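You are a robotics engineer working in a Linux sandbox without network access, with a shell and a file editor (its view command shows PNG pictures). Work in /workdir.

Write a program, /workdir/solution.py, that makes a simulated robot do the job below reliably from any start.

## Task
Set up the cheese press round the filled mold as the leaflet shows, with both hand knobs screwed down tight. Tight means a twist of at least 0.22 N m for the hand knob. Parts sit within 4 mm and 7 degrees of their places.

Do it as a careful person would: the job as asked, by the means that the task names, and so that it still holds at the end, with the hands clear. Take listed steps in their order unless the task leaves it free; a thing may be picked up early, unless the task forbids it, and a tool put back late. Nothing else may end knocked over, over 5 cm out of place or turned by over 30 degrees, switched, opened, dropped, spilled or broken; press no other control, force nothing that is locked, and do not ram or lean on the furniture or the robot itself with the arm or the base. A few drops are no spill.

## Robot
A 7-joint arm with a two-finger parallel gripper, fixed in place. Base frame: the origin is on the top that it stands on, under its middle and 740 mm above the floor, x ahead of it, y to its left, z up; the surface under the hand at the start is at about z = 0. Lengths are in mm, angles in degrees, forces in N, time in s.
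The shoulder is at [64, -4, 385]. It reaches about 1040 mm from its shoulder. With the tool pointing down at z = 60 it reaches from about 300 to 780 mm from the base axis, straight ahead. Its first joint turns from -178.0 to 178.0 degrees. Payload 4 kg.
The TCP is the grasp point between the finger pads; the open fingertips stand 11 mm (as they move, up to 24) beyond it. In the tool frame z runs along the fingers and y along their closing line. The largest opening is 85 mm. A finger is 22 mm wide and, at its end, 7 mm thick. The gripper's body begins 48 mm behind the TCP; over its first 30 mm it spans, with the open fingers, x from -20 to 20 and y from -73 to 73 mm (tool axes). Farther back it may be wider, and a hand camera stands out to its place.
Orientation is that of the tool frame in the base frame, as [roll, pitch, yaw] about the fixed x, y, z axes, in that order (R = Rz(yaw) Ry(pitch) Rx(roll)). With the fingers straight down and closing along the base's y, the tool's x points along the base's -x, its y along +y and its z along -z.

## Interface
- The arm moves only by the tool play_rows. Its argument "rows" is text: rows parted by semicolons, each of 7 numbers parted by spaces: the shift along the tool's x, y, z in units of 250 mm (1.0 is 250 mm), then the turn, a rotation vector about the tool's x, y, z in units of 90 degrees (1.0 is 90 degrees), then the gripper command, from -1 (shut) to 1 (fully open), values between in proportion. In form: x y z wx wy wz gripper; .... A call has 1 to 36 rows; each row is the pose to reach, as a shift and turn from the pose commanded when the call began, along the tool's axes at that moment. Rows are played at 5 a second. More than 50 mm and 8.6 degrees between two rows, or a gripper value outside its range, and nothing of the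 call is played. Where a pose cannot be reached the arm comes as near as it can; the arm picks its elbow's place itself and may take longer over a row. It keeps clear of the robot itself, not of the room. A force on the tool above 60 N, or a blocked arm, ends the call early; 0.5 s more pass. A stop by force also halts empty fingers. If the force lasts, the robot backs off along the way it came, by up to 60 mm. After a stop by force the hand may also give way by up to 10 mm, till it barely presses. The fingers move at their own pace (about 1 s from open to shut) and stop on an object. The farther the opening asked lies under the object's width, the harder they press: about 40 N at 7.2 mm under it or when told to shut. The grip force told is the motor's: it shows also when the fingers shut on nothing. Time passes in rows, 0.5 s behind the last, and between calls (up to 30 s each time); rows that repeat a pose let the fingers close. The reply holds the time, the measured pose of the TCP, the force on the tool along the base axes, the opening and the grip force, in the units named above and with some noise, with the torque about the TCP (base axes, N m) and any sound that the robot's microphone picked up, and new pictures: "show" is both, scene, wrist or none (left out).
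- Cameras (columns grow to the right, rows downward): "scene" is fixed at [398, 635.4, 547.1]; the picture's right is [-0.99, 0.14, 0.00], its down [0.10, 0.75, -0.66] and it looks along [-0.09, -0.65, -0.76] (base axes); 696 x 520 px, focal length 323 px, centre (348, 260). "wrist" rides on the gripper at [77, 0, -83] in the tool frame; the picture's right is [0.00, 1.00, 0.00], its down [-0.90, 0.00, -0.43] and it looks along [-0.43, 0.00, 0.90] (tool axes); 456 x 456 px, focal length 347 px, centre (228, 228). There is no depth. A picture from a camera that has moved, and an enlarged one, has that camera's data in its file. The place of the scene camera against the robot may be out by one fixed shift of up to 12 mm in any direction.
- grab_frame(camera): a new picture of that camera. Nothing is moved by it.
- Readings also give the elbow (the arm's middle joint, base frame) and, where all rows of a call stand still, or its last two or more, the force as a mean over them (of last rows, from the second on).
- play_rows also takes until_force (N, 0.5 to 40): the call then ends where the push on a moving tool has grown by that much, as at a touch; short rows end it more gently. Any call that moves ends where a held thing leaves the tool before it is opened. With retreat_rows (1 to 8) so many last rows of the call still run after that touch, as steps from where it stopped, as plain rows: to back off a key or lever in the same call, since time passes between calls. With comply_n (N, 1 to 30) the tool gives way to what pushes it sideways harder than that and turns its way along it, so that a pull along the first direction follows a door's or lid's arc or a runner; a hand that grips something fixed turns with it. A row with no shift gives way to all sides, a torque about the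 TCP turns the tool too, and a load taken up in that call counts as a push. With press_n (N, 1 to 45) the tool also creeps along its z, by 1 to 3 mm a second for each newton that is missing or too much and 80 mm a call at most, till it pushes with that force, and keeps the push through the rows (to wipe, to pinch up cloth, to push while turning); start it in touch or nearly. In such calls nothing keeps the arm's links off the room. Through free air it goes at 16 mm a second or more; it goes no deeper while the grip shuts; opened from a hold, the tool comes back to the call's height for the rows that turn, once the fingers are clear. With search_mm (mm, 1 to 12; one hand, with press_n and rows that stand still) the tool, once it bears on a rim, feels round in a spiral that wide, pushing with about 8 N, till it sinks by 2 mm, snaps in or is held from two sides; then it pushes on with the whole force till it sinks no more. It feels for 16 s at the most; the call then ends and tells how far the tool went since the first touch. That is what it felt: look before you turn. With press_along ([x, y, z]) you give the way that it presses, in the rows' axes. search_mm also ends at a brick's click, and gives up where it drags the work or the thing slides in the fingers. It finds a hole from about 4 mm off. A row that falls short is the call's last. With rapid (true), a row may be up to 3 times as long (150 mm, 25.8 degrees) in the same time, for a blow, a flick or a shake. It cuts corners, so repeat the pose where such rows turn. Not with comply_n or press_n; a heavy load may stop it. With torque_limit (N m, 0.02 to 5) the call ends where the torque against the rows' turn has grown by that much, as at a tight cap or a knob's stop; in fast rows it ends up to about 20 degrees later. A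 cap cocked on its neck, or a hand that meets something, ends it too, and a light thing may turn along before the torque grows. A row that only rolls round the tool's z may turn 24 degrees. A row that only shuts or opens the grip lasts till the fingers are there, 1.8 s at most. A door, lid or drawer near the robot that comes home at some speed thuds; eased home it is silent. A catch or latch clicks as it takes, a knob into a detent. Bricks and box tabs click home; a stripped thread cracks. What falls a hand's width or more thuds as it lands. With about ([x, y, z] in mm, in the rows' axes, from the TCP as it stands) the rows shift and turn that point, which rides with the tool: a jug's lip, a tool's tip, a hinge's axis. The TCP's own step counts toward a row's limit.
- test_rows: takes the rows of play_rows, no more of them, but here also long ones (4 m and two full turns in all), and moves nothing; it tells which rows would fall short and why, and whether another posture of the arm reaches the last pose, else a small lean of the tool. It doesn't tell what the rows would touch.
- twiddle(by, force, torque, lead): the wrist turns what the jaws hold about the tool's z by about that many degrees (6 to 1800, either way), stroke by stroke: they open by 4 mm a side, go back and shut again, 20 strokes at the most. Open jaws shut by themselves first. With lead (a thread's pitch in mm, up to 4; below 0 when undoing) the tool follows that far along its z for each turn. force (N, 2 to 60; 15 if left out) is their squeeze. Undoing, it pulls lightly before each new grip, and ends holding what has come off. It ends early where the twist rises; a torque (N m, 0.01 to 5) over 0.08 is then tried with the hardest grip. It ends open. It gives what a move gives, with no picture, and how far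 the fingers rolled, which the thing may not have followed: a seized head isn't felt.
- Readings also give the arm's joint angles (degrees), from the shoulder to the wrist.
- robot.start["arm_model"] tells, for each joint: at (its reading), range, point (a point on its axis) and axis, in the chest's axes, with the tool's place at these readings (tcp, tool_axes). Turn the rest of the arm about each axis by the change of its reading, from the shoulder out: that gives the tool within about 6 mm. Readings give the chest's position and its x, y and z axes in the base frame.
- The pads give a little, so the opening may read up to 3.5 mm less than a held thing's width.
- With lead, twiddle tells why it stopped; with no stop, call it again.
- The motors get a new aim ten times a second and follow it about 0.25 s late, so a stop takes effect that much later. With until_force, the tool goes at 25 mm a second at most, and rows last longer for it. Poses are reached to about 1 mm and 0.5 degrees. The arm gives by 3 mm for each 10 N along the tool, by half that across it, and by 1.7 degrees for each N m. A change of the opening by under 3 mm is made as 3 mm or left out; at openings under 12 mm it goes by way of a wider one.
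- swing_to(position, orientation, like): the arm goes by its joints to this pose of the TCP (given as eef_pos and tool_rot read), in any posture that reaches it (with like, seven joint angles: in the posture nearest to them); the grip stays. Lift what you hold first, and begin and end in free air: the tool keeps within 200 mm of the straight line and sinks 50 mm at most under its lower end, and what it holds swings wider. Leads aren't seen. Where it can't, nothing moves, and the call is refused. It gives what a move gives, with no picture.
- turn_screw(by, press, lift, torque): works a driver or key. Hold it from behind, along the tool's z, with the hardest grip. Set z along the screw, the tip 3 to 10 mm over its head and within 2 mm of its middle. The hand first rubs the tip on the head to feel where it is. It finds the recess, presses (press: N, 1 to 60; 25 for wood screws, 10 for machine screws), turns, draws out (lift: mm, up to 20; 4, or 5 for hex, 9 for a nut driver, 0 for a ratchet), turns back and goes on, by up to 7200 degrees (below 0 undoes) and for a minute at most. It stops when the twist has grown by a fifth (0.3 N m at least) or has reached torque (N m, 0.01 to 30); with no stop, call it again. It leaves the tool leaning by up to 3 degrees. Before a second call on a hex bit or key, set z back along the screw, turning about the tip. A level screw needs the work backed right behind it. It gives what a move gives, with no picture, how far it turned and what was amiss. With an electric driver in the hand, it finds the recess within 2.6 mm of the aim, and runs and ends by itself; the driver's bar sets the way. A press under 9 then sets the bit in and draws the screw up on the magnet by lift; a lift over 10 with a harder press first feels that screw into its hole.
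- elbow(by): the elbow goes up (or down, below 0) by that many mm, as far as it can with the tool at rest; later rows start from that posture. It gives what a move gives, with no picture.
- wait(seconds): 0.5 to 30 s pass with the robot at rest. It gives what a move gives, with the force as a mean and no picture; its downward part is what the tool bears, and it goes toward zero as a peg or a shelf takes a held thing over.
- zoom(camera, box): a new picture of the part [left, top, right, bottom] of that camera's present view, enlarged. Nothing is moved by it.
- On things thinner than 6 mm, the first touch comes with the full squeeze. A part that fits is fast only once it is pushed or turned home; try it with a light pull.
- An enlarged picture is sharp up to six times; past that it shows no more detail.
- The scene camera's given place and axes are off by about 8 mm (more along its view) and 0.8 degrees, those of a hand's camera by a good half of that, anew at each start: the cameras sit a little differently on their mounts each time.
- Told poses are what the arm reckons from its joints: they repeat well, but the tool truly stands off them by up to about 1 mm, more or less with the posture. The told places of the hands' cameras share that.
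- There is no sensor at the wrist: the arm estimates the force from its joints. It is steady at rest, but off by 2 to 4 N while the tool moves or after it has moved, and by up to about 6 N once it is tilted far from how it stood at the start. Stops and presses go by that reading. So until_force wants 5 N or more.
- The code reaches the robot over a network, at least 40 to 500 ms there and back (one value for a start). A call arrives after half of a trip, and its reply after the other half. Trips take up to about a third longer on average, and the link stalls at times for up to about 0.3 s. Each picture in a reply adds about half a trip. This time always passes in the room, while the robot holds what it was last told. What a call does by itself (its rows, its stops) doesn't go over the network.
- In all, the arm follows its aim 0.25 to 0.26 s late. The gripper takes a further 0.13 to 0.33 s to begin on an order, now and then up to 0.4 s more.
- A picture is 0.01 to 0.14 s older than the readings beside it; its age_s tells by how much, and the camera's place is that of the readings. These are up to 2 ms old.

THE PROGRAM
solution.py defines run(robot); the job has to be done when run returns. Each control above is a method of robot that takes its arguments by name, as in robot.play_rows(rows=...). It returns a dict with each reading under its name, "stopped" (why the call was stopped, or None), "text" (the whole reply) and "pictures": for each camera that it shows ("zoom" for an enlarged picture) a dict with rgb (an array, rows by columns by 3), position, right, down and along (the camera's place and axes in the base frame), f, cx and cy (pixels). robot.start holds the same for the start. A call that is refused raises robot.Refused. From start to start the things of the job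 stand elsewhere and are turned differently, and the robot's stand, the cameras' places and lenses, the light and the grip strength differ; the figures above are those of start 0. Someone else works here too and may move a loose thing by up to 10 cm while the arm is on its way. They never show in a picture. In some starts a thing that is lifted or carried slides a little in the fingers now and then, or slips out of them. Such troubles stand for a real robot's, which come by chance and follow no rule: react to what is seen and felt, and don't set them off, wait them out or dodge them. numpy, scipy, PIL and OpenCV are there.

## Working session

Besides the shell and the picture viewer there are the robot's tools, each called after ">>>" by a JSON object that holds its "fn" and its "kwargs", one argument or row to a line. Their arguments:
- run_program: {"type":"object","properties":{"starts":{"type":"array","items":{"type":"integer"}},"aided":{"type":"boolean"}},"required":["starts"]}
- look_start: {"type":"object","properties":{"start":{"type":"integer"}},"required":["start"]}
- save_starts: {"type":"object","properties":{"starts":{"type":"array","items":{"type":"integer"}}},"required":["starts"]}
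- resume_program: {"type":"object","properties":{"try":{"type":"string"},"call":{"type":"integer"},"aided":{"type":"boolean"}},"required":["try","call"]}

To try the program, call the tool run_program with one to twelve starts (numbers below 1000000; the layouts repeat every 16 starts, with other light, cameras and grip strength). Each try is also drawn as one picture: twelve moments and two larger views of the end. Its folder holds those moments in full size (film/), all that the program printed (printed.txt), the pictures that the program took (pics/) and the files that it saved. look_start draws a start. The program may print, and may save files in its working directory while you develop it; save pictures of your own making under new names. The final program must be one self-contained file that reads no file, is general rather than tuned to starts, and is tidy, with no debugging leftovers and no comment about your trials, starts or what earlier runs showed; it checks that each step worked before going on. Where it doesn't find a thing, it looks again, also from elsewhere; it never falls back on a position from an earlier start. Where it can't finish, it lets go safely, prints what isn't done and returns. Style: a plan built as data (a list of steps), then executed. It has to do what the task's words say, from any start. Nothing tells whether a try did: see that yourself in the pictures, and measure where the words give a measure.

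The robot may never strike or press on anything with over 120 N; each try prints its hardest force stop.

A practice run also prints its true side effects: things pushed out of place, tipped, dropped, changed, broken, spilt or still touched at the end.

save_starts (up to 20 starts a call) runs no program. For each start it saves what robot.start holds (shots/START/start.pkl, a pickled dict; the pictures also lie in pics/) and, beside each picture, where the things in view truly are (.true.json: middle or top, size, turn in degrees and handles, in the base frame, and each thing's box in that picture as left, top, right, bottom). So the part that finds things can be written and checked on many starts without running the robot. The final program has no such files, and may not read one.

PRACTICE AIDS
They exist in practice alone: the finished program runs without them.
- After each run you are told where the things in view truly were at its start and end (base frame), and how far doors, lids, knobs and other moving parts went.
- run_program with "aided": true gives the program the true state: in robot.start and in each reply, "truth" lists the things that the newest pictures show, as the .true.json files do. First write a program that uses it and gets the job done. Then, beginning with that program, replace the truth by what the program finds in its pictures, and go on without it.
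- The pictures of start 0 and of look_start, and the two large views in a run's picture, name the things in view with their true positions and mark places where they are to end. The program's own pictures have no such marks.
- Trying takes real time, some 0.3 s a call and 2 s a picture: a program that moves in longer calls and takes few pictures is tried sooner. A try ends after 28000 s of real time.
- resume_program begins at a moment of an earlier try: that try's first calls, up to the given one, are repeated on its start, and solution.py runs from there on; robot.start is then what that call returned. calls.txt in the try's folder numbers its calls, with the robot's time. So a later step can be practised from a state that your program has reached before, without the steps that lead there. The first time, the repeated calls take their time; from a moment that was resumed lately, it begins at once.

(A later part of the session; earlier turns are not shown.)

```bash
cd /workdir/dev; cat src/c_vision.py
```

```text
# ---------------------------------------------------------------- seeing

# Ranges of log(red / green), log(blue / green) and log(green), each less the table's.
COLOURS = {
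    "table": ((-0.16, 0.11), (-0.11, 0.11), (-9.0, 9.0)),
    "wood": ((0.24, 0.80), (-0.7, 0.03), (-0.6, 9.0)),
    "steel": ((0.11, 0.52), (-0.22, 0.22), (-0.9, 9.0)),
    "cream": ((0.12, 0.46), (-0.38, 0.2), (-0.1, 9.0)),
    "white": ((0.11, 0.40), (-0.08, 0.2), (-0.05, 9.0)),
    "black": ((0.10, 0.55), (-0.25, 0.25), (-9.0, -0.15)),
    "blue": ((-9.0, 0.10), (0.17, 9.0), (-9.0, 9.0)),
    "green": ((-9.0, 0.05), (-9.0, -0.15), (-9.0, 9.0)),
    "brown": ((0.48, 9.0), (-9.0, -0.15), (-9.0, 0.2)),
}


def camera_pose(picture):
    pose = shift(picture["position"])
    axes = np.stack([picture["right"], picture["down"], picture["along"]], 1)
    pose[:3, :3] = Rotation.from_matrix(axes).as_matrix()
    return pose


def sample(image, pixels, outside=0.0):
    flat = np.asarray(pixels, np.float32).reshape(-1, pixels.shape[-2], 2)
    values = cv2.remap(image, flat, None, cv2.INTER_LINEAR, borderValue=outside)
    return values.reshape(pixels.shape[:-1] + image.shape[2:])


class View:
    """A picture with its camera, its colours and the pixels that known things cover."""

    def __init__(self, picture, mount=np.eye(4)):
        self.camera = camera_pose(picture) @ mount
        self.focal = picture["f"]
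        self.centre = np.array([picture["cx"], picture["cy"]]) - 0.5
        self.rgb = cv2.GaussianBlur(picture["rgb"].astype(np.float32), (0, 0), 0.8)
        red, green, blue = np.log(self.rgb + 4).transpose(2, 0, 1)
        tone = np.stack([red - green, blue - green, green], -1)
        table = (np.abs(tone[..., 0] + 0.22) < 0.15) & (np.abs(tone[..., 1] + 0.14) < 0.14)
        usual = np.float32([-0.18, -0.15, 4.65])
        self.tone = tone - (np.median(tone[table], 0) if table.mean() > 0.02 else usual)
        self.clear = np.ones(green.shape, np.float32)
        self.clear[:3] = self.clear[-3:] = self.clear[:, :3] = self.clear[:, -3:] = 0
        self.maps = {}

    @property
    def eye(self):
        return origin(self.camera)

    def project(self, points, camera=None):
        camera = self.camera if camera is None else camera
        local = (points - origin(camera)) @ camera[:3, :3]
        return local[..., :2] / np.maximum(local[..., 2:], 1.0) * self.focal + self.centre

    def on_plane(self, pixel, height):
        ray = self.camera[:3, :3] @ np.append((pixel - self.centre) / self.focal, 1.0)
        return self.eye + ray * (height - self.eye[2]) / min(ray[2], -1e-3)

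    def scale(self, point):
        """Pixels to the millimetre at a point."""
        return self.focal / max((point - self.eye) @ self.camera[:3, 2], 30.0)

    def cover(self, points, margin=3):
        """Leaves out the pixels in the hull of some points."""
        points = points[(points - self.eye) @ self.camera[:3, 2] > 10]
        if len(points) > 2:
            hull = cv2.convexHull(np.round(self.project(points)).astype(np.int32))
            cv2.fillConvexPoly(self.clear, hull, 0)
            cv2.polylines(self.clear, [hull], True, 0, 2 * margin)

    def keep_only(self, points):
        """Leaves out the pixels outside the hull of some points."""
        hull = cv2.convexHull(np.round(self.project(points)).astype(np.int32))
        self.clear *= cv2.fillConvexPoly(np.zeros_like(self.clear), hull, 1)

    def colour(self, name):
        """How well each pixel has a colour, from 0 to 1."""
        if name not in self.maps:
            low, high = np.float32(COLOURS[name]).T
            depth = np.minimum(self.tone - low, high - self.tone) / np.float32([0.06, 0.06, 0.2])
            self.maps[name] = np.clip(depth.min(-1) + 0.5, 0, 1)
            if name == "green":
                self.maps[name] = filled_blobs(self.maps[name])
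        return self.maps[name]

    def chart(self, image, frame, xs, ys):
        """A map of the picture laid on a frame's x-y plane; not-a-number where it is unseen."""
        pixels = self.project(apply(frame, vec(*np.meshgrid(xs, ys))))
        return np.where(sample(self.clear, pixels) > 0.5, sample(image, pixels), np.nan)


def filled_blobs(image):
    """Closes the gaps between a spring's coils."""
    mask = cv2.morphologyEx(np.uint8(image > 0.5), cv2.MORPH_CLOSE, np.ones((5, 5), np.uint8))
    filled = np.zeros(image.shape, np.float32)
    for contour in cv2.findContours(mask, cv2.RETR_EXTERNAL, cv2.CHAIN_APPROX_SIMPLE)[0]:
        cv2.fillConvexPoly(filled, cv2.convexHull(contour), 1.0)
    return cv2.GaussianBlur(filled, (0, 0), 0.8)


def trace(view, edges_of, pose, camera=None):
    """A shape's edges with their pixels and their outward normals in a picture."""
    camera = view.camera if camera is None else camera
    edges = edges_of(origin(inverse(pose) @ camera))
    pixels = view.project(apply(pose, edges.points), camera)
    ahead = view.project(apply(pose, edges.points + 0.1 * edges.tangents), camera)
    normals = unit(ahead - pixels)[:, ::-1] * [1, -1]
    inward = ((pixels - pixels[edges.outer].mean(0)) * normals).sum(1) < 0
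    return edges, pixels, np.where(inward[:, None], -normals, normals)


def scan(view, kind, poses, offsets, band, on_table):
    """The best of some poses, each tried at all offsets, by the colours at its silhouette."""
    own, table = view.colour(kind.colour), view.colour("table")
    best = Thing(kind, poses[0], -1.0)
    for pose in poses:
        edges, _, normals = trace(view, outline(kind), pose)
        pixels = view.project(apply(pose, edges.points[edges.outer]) + offsets[:, None])
        step = normals[edges.outer] * max(1.5, band * view.scale(origin(pose)))
        inner, outer = pixels - step, pixels + step
        beyond = 1 - sample(own, outer)
        if on_table:
            beyond = np.maximum(0.6 * beyond, sample(table, outer))
        seen = sample(view.clear, inner) * sample(view.clear, outer)
        least = (0.6 if on_table else 0.25) * seen.shape[1]
        scores = (seen * sample(own, inner) * beyond).sum(1) / np.maximum(seen.sum(1), least)
        ranks = scores - 1e-4 * np.linalg.norm(offsets, axis=1)
        k = np.argmax(ranks)
        if ranks[k] > best.score:
            best = Thing(kind, shift(offsets[k]) @ pose, ranks[k])
    return best


def nearest_edges(image, pixels, normals, reach):
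    """How far along each normal the plainest edge lies, and how strong it is."""
    steps = span(reach + 1, 0.5)
    line = pixels[:, None] + steps[:, None] * normals[:, None]
    sideways = (normals[:, ::-1] * [1, -1])[:, None]
    profile = sum(sample(image, line + s * sideways) for s in (-1.2, 0, 1.2)) / 3
    profile = profile.reshape(len(pixels), len(steps), -1)
    slope = np.linalg.norm(profile[:, 2:] - profile[:, :-2], axis=2)
    before, here, after = slope[:, :-2], slope[:, 1:-1], slope[:, 2:]
    steps = steps[2:-2]
    peaks = here * ((here >= before) & (here >= after))
    pick = np.arange(len(pixels)), np.argmax(peaks * np.exp(-(steps / reach) ** 2), 1)
    curve = np.minimum((before - 2 * here + after)[pick], -1e-6)
    return steps[pick[1]] + np.clip((before - after)[pick] / curve, -1, 1) / 4, peaks[pick]


def fit(views, edges_of, pose, frame, spread, reaches, mount_spread=(0,) * 6, by_colour=None):
    """Draws a shape's edges onto those of the pictures.

    The pose may shift and turn in the given frame, and the camera on its mount, each by about
    its spread. Gives the pose, the mount's correction and the share of the edges that agree.
    """
    spread = np.array([*spread, *mount_spread], float)
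    free = np.flatnonzero(spread)
    images = [v.rgb if by_colour is None else 100 * v.colour(by_colour) for v in views]
    relative = inverse(frame) @ pose

    def traces(x):
        moved = frame @ nudge(x[:6]) @ relative
        return [trace(v, edges_of, moved, v.camera @ nudge(x[6:])) for v in views]

    x = np.zeros(12)
    for reach in reaches:
        now = traces(x)
        found = [nearest_edges(image, *t[1:], reach) for image, t in zip(images, now)]
        gaps, strengths = np.concatenate(found, 1)
        seen = np.concatenate([t[0].seen * sample(v.clear, t[1]) for v, t in zip(views, now)])
        weights = seen * np.clip((strengths - 2.5) / 8, 0, 1)
        slopes = np.stack([np.concatenate([((m[1] - t[1]) * t[2]).sum(1) / 0.01 for m, t in
                                           zip(traces(x + 0.01 * np.eye(12)[k]), now)])
                           for k in free], 1)
        step, width = np.zeros(len(free)), max(reach / 3, 0.6)
        for _ in range(8):
            trust = weights / (1 + ((gaps - slopes @ step) / width) ** 2) ** 2 / width ** 2
            step = np.linalg.solve(slopes.T @ (trust[:, None] * slopes) + np.diag(spread[free] ** -2),
                                   slopes.T @ (trust * gaps) - x[free] / spread[free] ** 2)
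        x[free] += step
    agree = (weights > 0.2) & (np.abs(gaps - slopes @ step) < 1.2)
    share = agree.sum() / max((seen > 0.5).sum(), 20)
    return frame @ nudge(x[:6]) @ relative, nudge(x[6:]), share


def fit_thing(view, thing, frame, spread, reach):
    """A thing's pose to a fraction of a pixel; reach is how far off it may be."""
    pixels = max(reach * view.scale(thing.middle), 2.5)
    pose, _, share = fit([view], outline(thing.kind), thing.pose, frame, spread,
                         np.geomspace(pixels, 2.0, 5),
                         by_colour="green" if thing.kind is SPRING else None)
    return Thing(thing.kind, pose, share)


def edge_scan(view, kind, poses, offsets, count):
    """Of some poses, each tried at all offsets, the few whose edges lie best on the picture's."""
    image = 100 * view.colour(kind.colour) if kind is SPRING else view.rgb
    found = []
    for pose in poses:
        edges, _, normals = trace(view, outline(kind), pose)
        pixels = view.project(apply(pose, edges.points[edges.seen]) + offsets[:, None])
        step = 1.5 * normals[edges.seen]
        contrast = (sample(image, pixels + step) - sample(image, pixels - step)).reshape(*pixels.shape[:2], -1)
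        seen = sample(view.clear, pixels)
        strength = np.clip((np.linalg.norm(contrast, axis=2) - 4) / 20, 0, 1)
        scores = (seen * strength).sum(1) / np.maximum(seen.sum(1), 0.25 * seen.shape[1])
        found += [Thing(kind, shift(offsets[k]) @ pose, scores[k]) for k in np.argsort(-scores)[:12]]
    picked = []
    for thing in sorted(found, key=lambda t: -t.score):
        if all(mismatch(thing, other) > 3 for other in picked) and len(picked) < count:
            picked.append(thing)
    return picked


def colour_share(view, thing):
    """How much of a thing's silhouette has the thing's colour just inside it."""
    edges, pixels, normals = trace(view, outline(thing.kind), thing.pose)
    inner = (pixels - normals * max(1.5, 1.5 * view.scale(thing.middle)))[edges.outer]
    seen = sample(view.clear, inner)
    return (seen * sample(view.colour(thing.kind.colour), inner)).sum() / max(seen.sum(), 8)


def match_on_table(view, kind, place, radius):
    """The likeliest pose of a thing that stands on the table within a radius of a place."""
    coarse = min(6.0, kind.radius / 3)
    headings = np.arange(0, 180, 6.0) if kind.half_length else np.zeros(1)
    poses = shift([place[0], place[1], 0]) @ turn(vec(z=headings))
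    rough = scan(view, kind, poses, vec(*grid(*[span(radius, coarse)] * 2)), coarse, True)
    poses = rough.pose @ turn(vec(z=span(4.5, 1.5) if kind.half_length else np.zeros(1)))
    return scan(view, kind, poses, vec(*grid(*[span(7.5, 1.5)] * 2)), max(2.2, kind.radius / 12), True)


def sightings(view, kind, least=0.6):
    """All things of a kind that a picture shows on the table, the plainest first."""
    mask = np.uint8(view.colour(kind.colour) * view.clear > 0.5)
    mask = cv2.morphologyEx(mask, cv2.MORPH_CLOSE, np.ones((3, 3), np.uint8))
    _, _, stats, centres = cv2.connectedComponentsWithStats(mask)
    size = max(kind.half_length, kind.radius)
    found = []
    for area, centre in zip(stats[1:, cv2.CC_STAT_AREA], centres[1:]):
        place = view.on_plane(centre, sum(kind.body) / 2)
        slant = unit(view.eye - place)[2]
        share = area / view.scale(place) ** 2 / (np.pi * size * kind.radius) / slant
        if 0.25 < share < 12 and slant > 0.3 and np.hypot(*place[:2]) < 1200:
            found.append(match_on_table(view, kind, place, 0.5 * size + 10 * min(share, 6)))
    return sorted((t for t in found if t.score > least), key=lambda t: -t.score)


def lug_heading(view, pan):
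    """The heading of one of the six lugs in the pan, from where its floor is not smooth."""
    angles = np.radians(np.arange(0, 360, 1.5))
    ring = vec(np.cos(angles), np.sin(angles))
    pixels = view.project(origin(pan.pose) + np.stack([ring * r + [0, 0, z] for r, z in
                                                       ((53, 4), (54.5, 6), (56, 8), (57.5, 9))]))
    shade = sample(np.ascontiguousarray(view.tone[..., 2]), pixels)
    rough = np.abs(2 * shade - np.roll(shade, 4, 1) - np.roll(shade, -4, 1))
    seen = sample(view.clear, pixels)
    seen = seen * np.roll(seen, 4, 1) * np.roll(seen, -4, 1)
    rough = np.minimum(rough, 0.3)
    rough = (rough - (rough * seen).sum() / max(seen.sum(), 1)) * seen
    return np.degrees(np.angle((rough * np.exp(6j * angles)).sum())) / 6


def table_charts(views, frame, xs, ys, colour):
    """For each cell of the table, the most that any picture shows of a colour there."""
    return np.fmax.reduce([v.chart(v.colour(colour), frame, xs, ys) for v in views])


def find_wall(views, board):
    """How far the table is seen to go on behind the board."""
    xs, ys = span(600, 10), np.arange(0, 800, 5.0)
    rows = (table_charts(views, board, xs, ys, "table") > 0.7).sum(1) > 8
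    return ys[rows].max() if rows.any() else 0.0


def find_leaflet(views, board):
    """The frame at the middle of the leaflet's foot: paper behind it, table before and beside."""
    cell, half = 5.0, LEAFLET_WIDTH / 2
    xs, ys = span(900, cell), span(700, cell)
    paper, table = (np.nan_to_num(table_charts(views, board, xs, ys, colour))
                    for colour in ("white", "table"))
    paper = np.float32(paper * (1 - table))
    x, y = np.meshgrid(span(260, cell), span(80, cell))
    best = 0.0, None
    for heading in span(15, 1.5):
        u, v = apply(turn([0, 0, -heading]), vec(x, y))[..., :2].transpose(2, 0, 1)
        strips = ((paper, (np.abs(u) < half) & (v > 0) & (v < 15)),
                  (table, (np.abs(u) < half) & (v < 0) & (v > -15)),
                  (table, (np.abs(np.abs(u) - half - 15) < 15) & (np.abs(v) < 15)))
        score = np.prod([cv2.filter2D(np.float32(image), -1, np.float32(strip / strip.sum()))
                         for image, strip in strips], 0)
        row, column = np.unravel_index(np.argmax(score), score.shape)
        if score[row, column] > best[0]:
            best = score[row, column], board @ nudge([xs[column], ys[row], 0, 0, 0, heading])
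    return best
```

```bash
cd /workdir/dev; cat src/d_arm.py src/e_room.py
```

```text
# ---------------------------------------------------------------- the arm

WIDE = 85.0                     # the largest opening
FINGER_HALF_WIDTH = 11.0
MOST_ROWS, ROW_TURN = 36, 7.5
MOST_SWIVEL = 135.0             # of the camera's side away from straight out
PLATE = (vec(10.0, 40.0, 87.0), vec(106.0, 172.0, 15.0))    # the stand: middle, half sizes
POSTS = ((0.0, 0.0, 80.0, 0.0, 80.0), (60.0, 0.0, 50.0, 100.0, 430.0),
         (-55.0, 172.0, 30.0, 100.0, 1200.0))               # x, y, radius, bottom, top


def fingertip(opening):
    """How far the fingertips stand beyond the TCP."""
    return np.interp(opening, [0, 20, 40, 60, 72, 85], [24.0, 24.2, 22.6, 18.9, 15.8, 11.0])


def hand_balls(opening):
    """Balls (x, y, z, radius) in the tool frame that fill the gripper, camera and wrist."""
    half, tip = opening / 2, fingertip(opening)
    finger = [(x, half + 3.5, tip - 3.5, 3.5) for x in (-7.5, 0, 7.5)]
    finger += [(x, half + 7, tip - z, 7) for x in (-5, 5) for z in (12, 22, 32)]
    finger += [(x, y, z, 14) for x in (-7, 7) for y, z in
               ((half + 14, tip - 48), (half / 2 + 37, tip - 70), (half / 4 + 49, tip - 92))]
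    finger += [(0, 20, -70, 22), (55, 25, -175, 25)]
    body = [(0, 0, z, 44) for z in (-112, -140, -170, -205, -240, -275, -310)]
    body += [(80, 0, -101, 25), (50, 0, -118, 13), (-42, 0, -97, 25)]
    return np.concatenate([finger, np.array(finger) * [1, -1, 1, 1], body])


def finger_hulls(opening):
    """Point sets in the tool frame whose hulls hide what lies behind the fingers."""
    half, tip = opening / 2, fingertip(opening)
    finger = np.concatenate([corners([-11, 11], [half, half + 7], [tip]),
                             corners([-11, 11], [half, half + 14], [tip - 7, tip - 40])])
    links = np.concatenate([corners([-19, 19], [half, half + 30], [tip - 36]),
                            corners([-20, 20], [0, 73], [-50, -70])])
    return [hull * [1, side, 1] for hull in (finger, links) for side in (-1, 1)]


def thing_balls(kind):
    """Balls in a thing's frame that mark its outer edges."""
    if kind.half_length:
        points = corners(np.linspace(-1, 1, 13) * (kind.half_length - 9), [-9, 9], [9])
        return np.column_stack([points, np.full(len(points), 9.0)])
    ring = spokes(int(8 + kind.radius / 2.5)) * (kind.radius - 5)
    points = np.concatenate([ring + [0, 0, z] for z in (5, kind.body[1] - 5)])
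    return np.column_stack([points, np.full(len(points), 5.0)])


def moved_balls(pose, balls):
    points = apply(pose, balls[:, :3])
    return np.concatenate([points, np.broadcast_to(balls[:, 3:], points.shape[:-1] + (1,))], -1)


class Arm:
    """Moves the robot and keeps its latest readings."""

    def __init__(self, robot):
        self.robot = robot
        self.opening = WIDE
        self.read(robot.start)
        self.aim = self.pose    # the pose last commanded
        model = robot.start["arm_model"]
        joints = np.array(model["point"]) + robot.start["chest position"]
        self.shoulder = vec(*joints[0, :2], joints[1, 2])
        self.upper_arm, self.forearm = np.linalg.norm(joints[[3, 5]] - joints[[1, 3]], axis=1)
        self.hand_length = np.linalg.norm(np.subtract(model["tcp"], model["point"][5]))
        self.told_mount = inverse(self.pose) @ camera_pose(robot.start["pictures"]["wrist"])

    def read(self, reply):
        self.pose = shift(reply["eef_pos"])
        self.pose[:3, :3] = Rotation.from_euler("xyz", reply["tool_rot"], degrees=True).as_matrix()
        self.width = reply["gripper_width"]
        self.joints = reply["joint angles"]
        self.force = np.array(reply["contact_force"])
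        return reply

    def elbow_and_wrist(self, poses):
        wrist = origin(poses) - self.hand_length * poses[..., :3, 2]
        distance = np.linalg.norm(wrist - self.shoulder, axis=-1, keepdims=True)
        out = unit(wrist - self.shoulder)
        along = (self.upper_arm ** 2 - self.forearm ** 2 + distance ** 2) / (2 * distance)
        rise = np.sqrt(np.maximum(self.upper_arm ** 2 - along ** 2, 0))
        return self.shoulder + along * out + rise * unit(UP - out * out[..., 2:]), wrist

    def reaches(self, poses, spare=0.0):
        """Whether the arm gets to poses with its elbow up, with some millimetres to spare."""
        elbow, wrist = self.elbow_and_wrist(poses)
        out = wrist - self.shoulder
        distance = np.linalg.norm(out, axis=-1)
        return ((distance > 252 + spare) & (distance < self.upper_arm + self.forearm - 2 - spare)
                & (np.hypot(out[..., 0], out[..., 1]) > 140) & (np.abs(bearing(out)) < 115)
                & (angle_between(wrist - elbow, poses[..., :3, 2]) < 112))

    def forearm_balls(self, poses):
        elbow, wrist = self.elbow_and_wrist(poses)
        points = wrist[..., None, :] + np.linspace(0.1, 0.9, 9)[:, None] * (elbow - wrist)[..., None, :]
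        return np.concatenate([points, np.full(points.shape[:-1] + (1,), 42.0)], -1)

    def polar(self, pose):
        """Radius, bearing, height, swivel and the lean's two parts: routes are straight in these."""
        out = origin(pose) - self.shoulder
        upright = righting(-pose[:3, 2])
        swivel = wrap(bearing((upright @ pose)[:3, 0]) - bearing(out))
        lean = turn(vec(z=-bearing(out)))[:3, :3] @ -rotation_vector(upright)
        return np.array([np.hypot(*out[:2]), bearing(out), pose[2, 3], swivel, *lean[:2]])

    def polar_now(self):
        """As polar, with the swivel counted the way that the last joint is wound."""
        now = self.polar(self.aim)
        wound = self.joints[6] + self.joints[4] * np.cos(np.radians(self.joints[5]))
        now[3] = wound + wrap(now[3] - wound)
        return now

    def from_polar(self, p):
        return (shift(self.shoulder * [1, 1, 0]) @ turn(vec(z=p[..., 1])) @ shift(vec(p[..., 0], 0, p[..., 2]))
                @ turn(vec(p[..., 4], p[..., 5])) @ stance(p[..., 3]))

    def rows(self, poses):
        steps = inverse(self.aim) @ np.asarray(poses)
        turns = rotation_vector(steps)
        for before, now in zip(turns, turns[1:]):
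            if np.linalg.norm(now - before) > 180:
                now -= 360 * unit(now)
        grip = np.full((len(steps), 1), 2 * self.opening / WIDE - 1)
        numbers = np.hstack([origin(steps) / 250, turns / 90, grip])
        return "; ".join(" ".join(f"{n:.5f}" for n in row) for row in numbers)

    def can_follow(self, poses):
        picks = np.unique(np.linspace(0, len(poses) - 1, MOST_ROWS).round().astype(int))
        return "every row is in reach" in self.robot.test_rows(rows=self.rows(poses[picks]))["text"]

    def call(self, name, **arguments):
        """A control that ends at a pose of its own choosing."""
        reply = self.read(getattr(self.robot, name)(**arguments))
        self.aim = self.pose
        return reply

    def play(self, poses, **options):
        """One call. Gives whether it got to its last pose."""
        before = self.aim
        reply = self.call("play_rows", rows=self.rows(poses), **options)
        miss = np.linalg.norm(origin(self.pose) - origin(poses[-1]))
        if not reply["stopped"] and miss < 1.5:
            far = np.linalg.norm(origin(before) - origin(poses[-1])) > 20
            self.aim = blend(poses[-1], self.pose, 0.2 * far)
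        return not reply["stopped"] and miss < 6

    def follow(self, poses, pace):
        """Goes through closely spaced poses, at most pace mm a row, easing in, out and round corners."""
        while len(poses):
            rows, poses = paced(np.concatenate([[self.aim], poses]), pace)
            if not self.play(rows):
                return False
        return True

    def line(self, goal, pace=30.0):
        return self.follow(goal[None], pace)

    def arrive(self, goal):
        """As line, and takes out the sideways error that the joints' friction leaves."""
        self.line(goal)
        for _ in range(2):
            error = (origin(goal) - origin(self.pose)) * [1, 1, 0]
            if np.linalg.norm(error) > 0.45:
                self.line(shift(0.7 * error - 0.5 * UP) @ self.aim)

    def feel(self, goal, force, pace=5.0, **options):
        """Goes straight towards a pose till it touches something. Gives whether it got there."""
        count = int(np.clip(np.ceil(np.linalg.norm(origin(goal) - origin(self.aim)) / pace), 1, MOST_ROWS))
        return self.play(blend(self.aim, goal, np.arange(1, count + 1) / count), until_force=force, **options)

    def raised(self, height):
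        return shift(height * UP) @ self.aim

    def backed(self, distance):
        return self.aim @ shift([0, 0, -distance])

    def grip(self, opening):
        self.opening = float(np.clip(opening, 0, WIDE))
        self.play([self.aim] * 2)

    def swivel_to(self, swivel):
        """Rolls the hand about its own axis till the camera is on a given side."""
        rolls = np.linspace(0, self.polar_now()[3] - swivel, 40)[1:]
        return self.follow(self.aim @ turn(vec(z=rolls)), 30.0)


def blend(first, second, shares):
    """Poses on the straight way between two poses."""
    step = inverse(first) @ second
    shares = np.asarray(shares)[..., None]
    turns = rotation_vector(step)
    return first @ shift(shares * origin(step)) @ turn(shares * turns)


def paced(poses, pace):
    """One call's rows along a way, and the poses of the way that are left after them."""
    steps = inverse(poses[:-1]) @ poses[1:]
    moves = np.diff(origin(poses), axis=0)
    lengths = np.linalg.norm(moves, axis=1)
    effort = np.maximum(lengths / pace, np.linalg.norm(rotation_vector(steps), axis=1) / ROW_TURN) + 1e-6
    bends = angle_between(moves[:-1], moves[1:]) * (np.minimum(lengths[:-1], lengths[1:]) > 1)
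    ends = np.concatenate([[0], np.cumsum(np.column_stack([effort, np.append(bends / 75, 0)]))])
    total = min(ends[-1], MOST_ROWS - 4)
    count = int(np.ceil(total)) + (2 if total > 0.5 else 0)
    speeds = np.minimum(1, 0.4 * np.minimum(np.arange(count) + 1, count - np.arange(count)))
    marks = np.interp(np.cumsum(speeds) / speeds.sum() * total, ends, np.arange(len(ends)) // 2
                      + np.arange(len(ends)) % 2)
    index = np.minimum(marks.astype(int), len(steps) - 1)
    rows = blend(poses[index], poses[index + 1], marks - index)
    return np.concatenate([rows, rows[-1:]]), poses[index[-1] + 1:] if total < ends[-1] else poses[:0]


# ---------------------------------------------------------------- the room

def box_distance(points, middle, half):
    beyond = np.abs(points - middle) - half
    return np.linalg.norm(np.maximum(beyond, 0), axis=-1) + np.minimum(beyond.max(-1), 0)


def post_distance(points, x, y, radius, low, high):
    side = np.hypot(points[..., 0] - x, points[..., 1] - y) - radius
    end = np.abs(points[..., 2] - (low + high) / 2) - (high - low) / 2
    return np.hypot(np.maximum(side, 0), np.maximum(end, 0)) + np.minimum(np.maximum(side, end), 0)


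def thing_distance(points, thing):
    kind, local = thing.kind, apply(inverse(thing.pose), points)
    if kind.half_length:
        return box_distance(local, vec(z=kind.height / 2), vec(kind.half_length, kind.radius, kind.height / 2))
    if kind is FOLLOWER:
        return np.minimum(post_distance(local, 0, 0, kind.radius, *kind.body),
                          post_distance(local, 0, 0, kind.grip_width / 2, 0, kind.height))
    return post_distance(local, 0, 0, kind.radius, 0, kind.height)


def stand_distance(points):
    return np.min([box_distance(points, *PLATE)] + [post_distance(points, *p) for p in POSTS], 0)


class Room:
    """What is known of the table: where things are, and what the arm must keep clear of."""

    def __init__(self):
        self.board = None       # x along the rods, y towards the wall
        self.leaflet = None     # at the middle of its foot, y towards its back
        self.wall = None        # its distance behind the board's middle
        self.loose = []
        self.fitted = []

    def distance(self, points, but=(), stand=True):
        """From each point to the nearest thing other than the table."""
        shape, points = points.shape[:-1], points.reshape(-1, 3)
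        nearest = stand_distance(points) if stand else np.full(len(points), 1000.0)
        if self.board is not None:
            local = apply(inverse(self.board), points)
            posts = [(x, 0, ROD_RADIUS + 1, 0, ROD_TOP) for x in (-ROD_OFFSET, ROD_OFFSET)]
            nearest = np.min([nearest] + [post_distance(local, *p) for p in posts], 0)
            if self.wall is not None:
                nearest = np.minimum(nearest, self.wall - local[:, 1])
        if self.leaflet is not None:
            local = apply(inverse(self.leaflet), points)
            half = vec(LEAFLET_WIDTH, LEAFLET_DEPTH, LEAFLET_HEIGHT) / 2
            face = local @ turn([-LEAFLET_LEAN, 0, 0])[:3, 1]
            nearest = np.minimum(nearest, np.maximum(box_distance(local, half * [0, 1, 1], half + 4), -face - 4))
        low = points[:, 2] < ROD_TOP + 90
        for thing in self.things():
            if thing not in but:
                near = low & (np.abs(points[:, :2] - thing.middle[:2]).max(1) < 260)
                nearest[near] = np.minimum(nearest[near], thing_distance(points[near], thing))
        return nearest.reshape(shape)

    def clearance(self, balls, but=(), stand=True):
        return (self.distance(balls[..., :3], but, stand) - balls[..., 3]).min(-1)

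    def things(self):
        return self.loose + self.fitted + ([] if self.board is None else [Thing(BOARD, self.board)])

    def stand_hulls(self):
        hulls = [PLATE[0] + PLATE[1] * corners(*[[-1, 1]] * 3)]
        for x, y, radius, low, high in POSTS:
            hulls.append(np.concatenate([spokes(12) * radius + [x, y, z] for z in np.linspace(low, high, 12)]))
        return hulls

    def rod_hulls(self):
        return [apply(self.board, np.concatenate([spokes(8) * 5.5 + [x, 0, z] for z in (BOARD_TOP, ROD_TOP)]))
                for x in (-ROD_OFFSET, ROD_OFFSET)]

    def backdrop_hulls(self):
        hulls = []
        if self.leaflet is not None:
            lean = LEAFLET_HEIGHT * np.tan(np.radians(LEAFLET_LEAN))
            side = vec(0, [0, lean, LEAFLET_DEPTH], [0, LEAFLET_HEIGHT, 0])
            hulls.append(apply(self.leaflet, np.concatenate([side + [s * LEAFLET_WIDTH / 2, 0, 0] for s in (-1, 1)])))
        return hulls

    def press_hulls(self):
        things = self.fitted + [Thing(BOARD, self.board)]
        return self.rod_hulls() + [apply(t.pose, hull_points(t.kind)) for t in things]

    def rods_bare_from(self):
        """For each rod, the height above which nothing sits on it."""
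        bare = {}
        for x in (-ROD_OFFSET, ROD_OFFSET):
            tops = [t.pose[2, 3] + t.kind.height + 0.8 * t.kind.radius for t in self.fitted
                    if np.hypot(*(t.middle - apply(self.board, vec([x]))[0])[:2]) < 10]
            if max(tops, default=0) < ROD_TOP + 10:
                bare[x] = max(tops, default=0)
        return bare


def routes(arm, room, goal, balls, margin, floor=0.0):
    """Ways to a pose for the given balls in the tool frame: up, across above everything, and down."""
    start, end = arm.polar_now(), arm.polar(goal)
    level = max(start[2], end[2])
    first, last = (np.array([np.clip(p[0], 380, 560), p[1], level, np.clip(p[3], -90, 90), *p[4:]])
                   for p in (start, end))
    upright = [1, 1, 1, 1, 0, 0]
    for vias in ([], [last], [first], [first, last], [first * upright, last * upright]):
        stops = [start, *vias, end]
        way = np.concatenate([[start]] + [
            np.linspace(a, b, 2 + int(np.max(np.abs(b - a) / [18, 1100 / max(a[0], b[0]), 60, 7, 3, 3])))[1:]
            for a, b in zip(stops, stops[1:])])
        heights = np.arange(min(start[2], end[2]), 470, 12.0)
        trials = np.repeat(way[:, None], len(heights), 1)
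        trials[..., 2] = heights
        poses = arm.from_polar(trials)
        body = moved_balls(poses, balls)
        blocked = ((room.clearance(body) < margin) | ((body[..., 2] - body[..., 3]).min(-1) < floor)
                   | (room.clearance(arm.forearm_balls(poses), stand=False) < 6) & arm.reaches(poses))
        need = np.where(blocked, heights + 12, heights[0]).max(1)
        need[[0, -1]] = np.maximum(need[[0, -1]], [start[2], end[2]])
        gone = np.append(0, np.cumsum(np.linalg.norm(np.diff(origin(poses[:, 0]), axis=0), axis=1) + 2))
        way[:, 2] = (need - 1.2 * np.abs(gone[:, None] - gone)).max(1)
        poses = np.concatenate([arm.from_polar(way), [goal]])
        if need.max() < heights[-1] and arm.reaches(poses[1:]).all():
            yield poses
```

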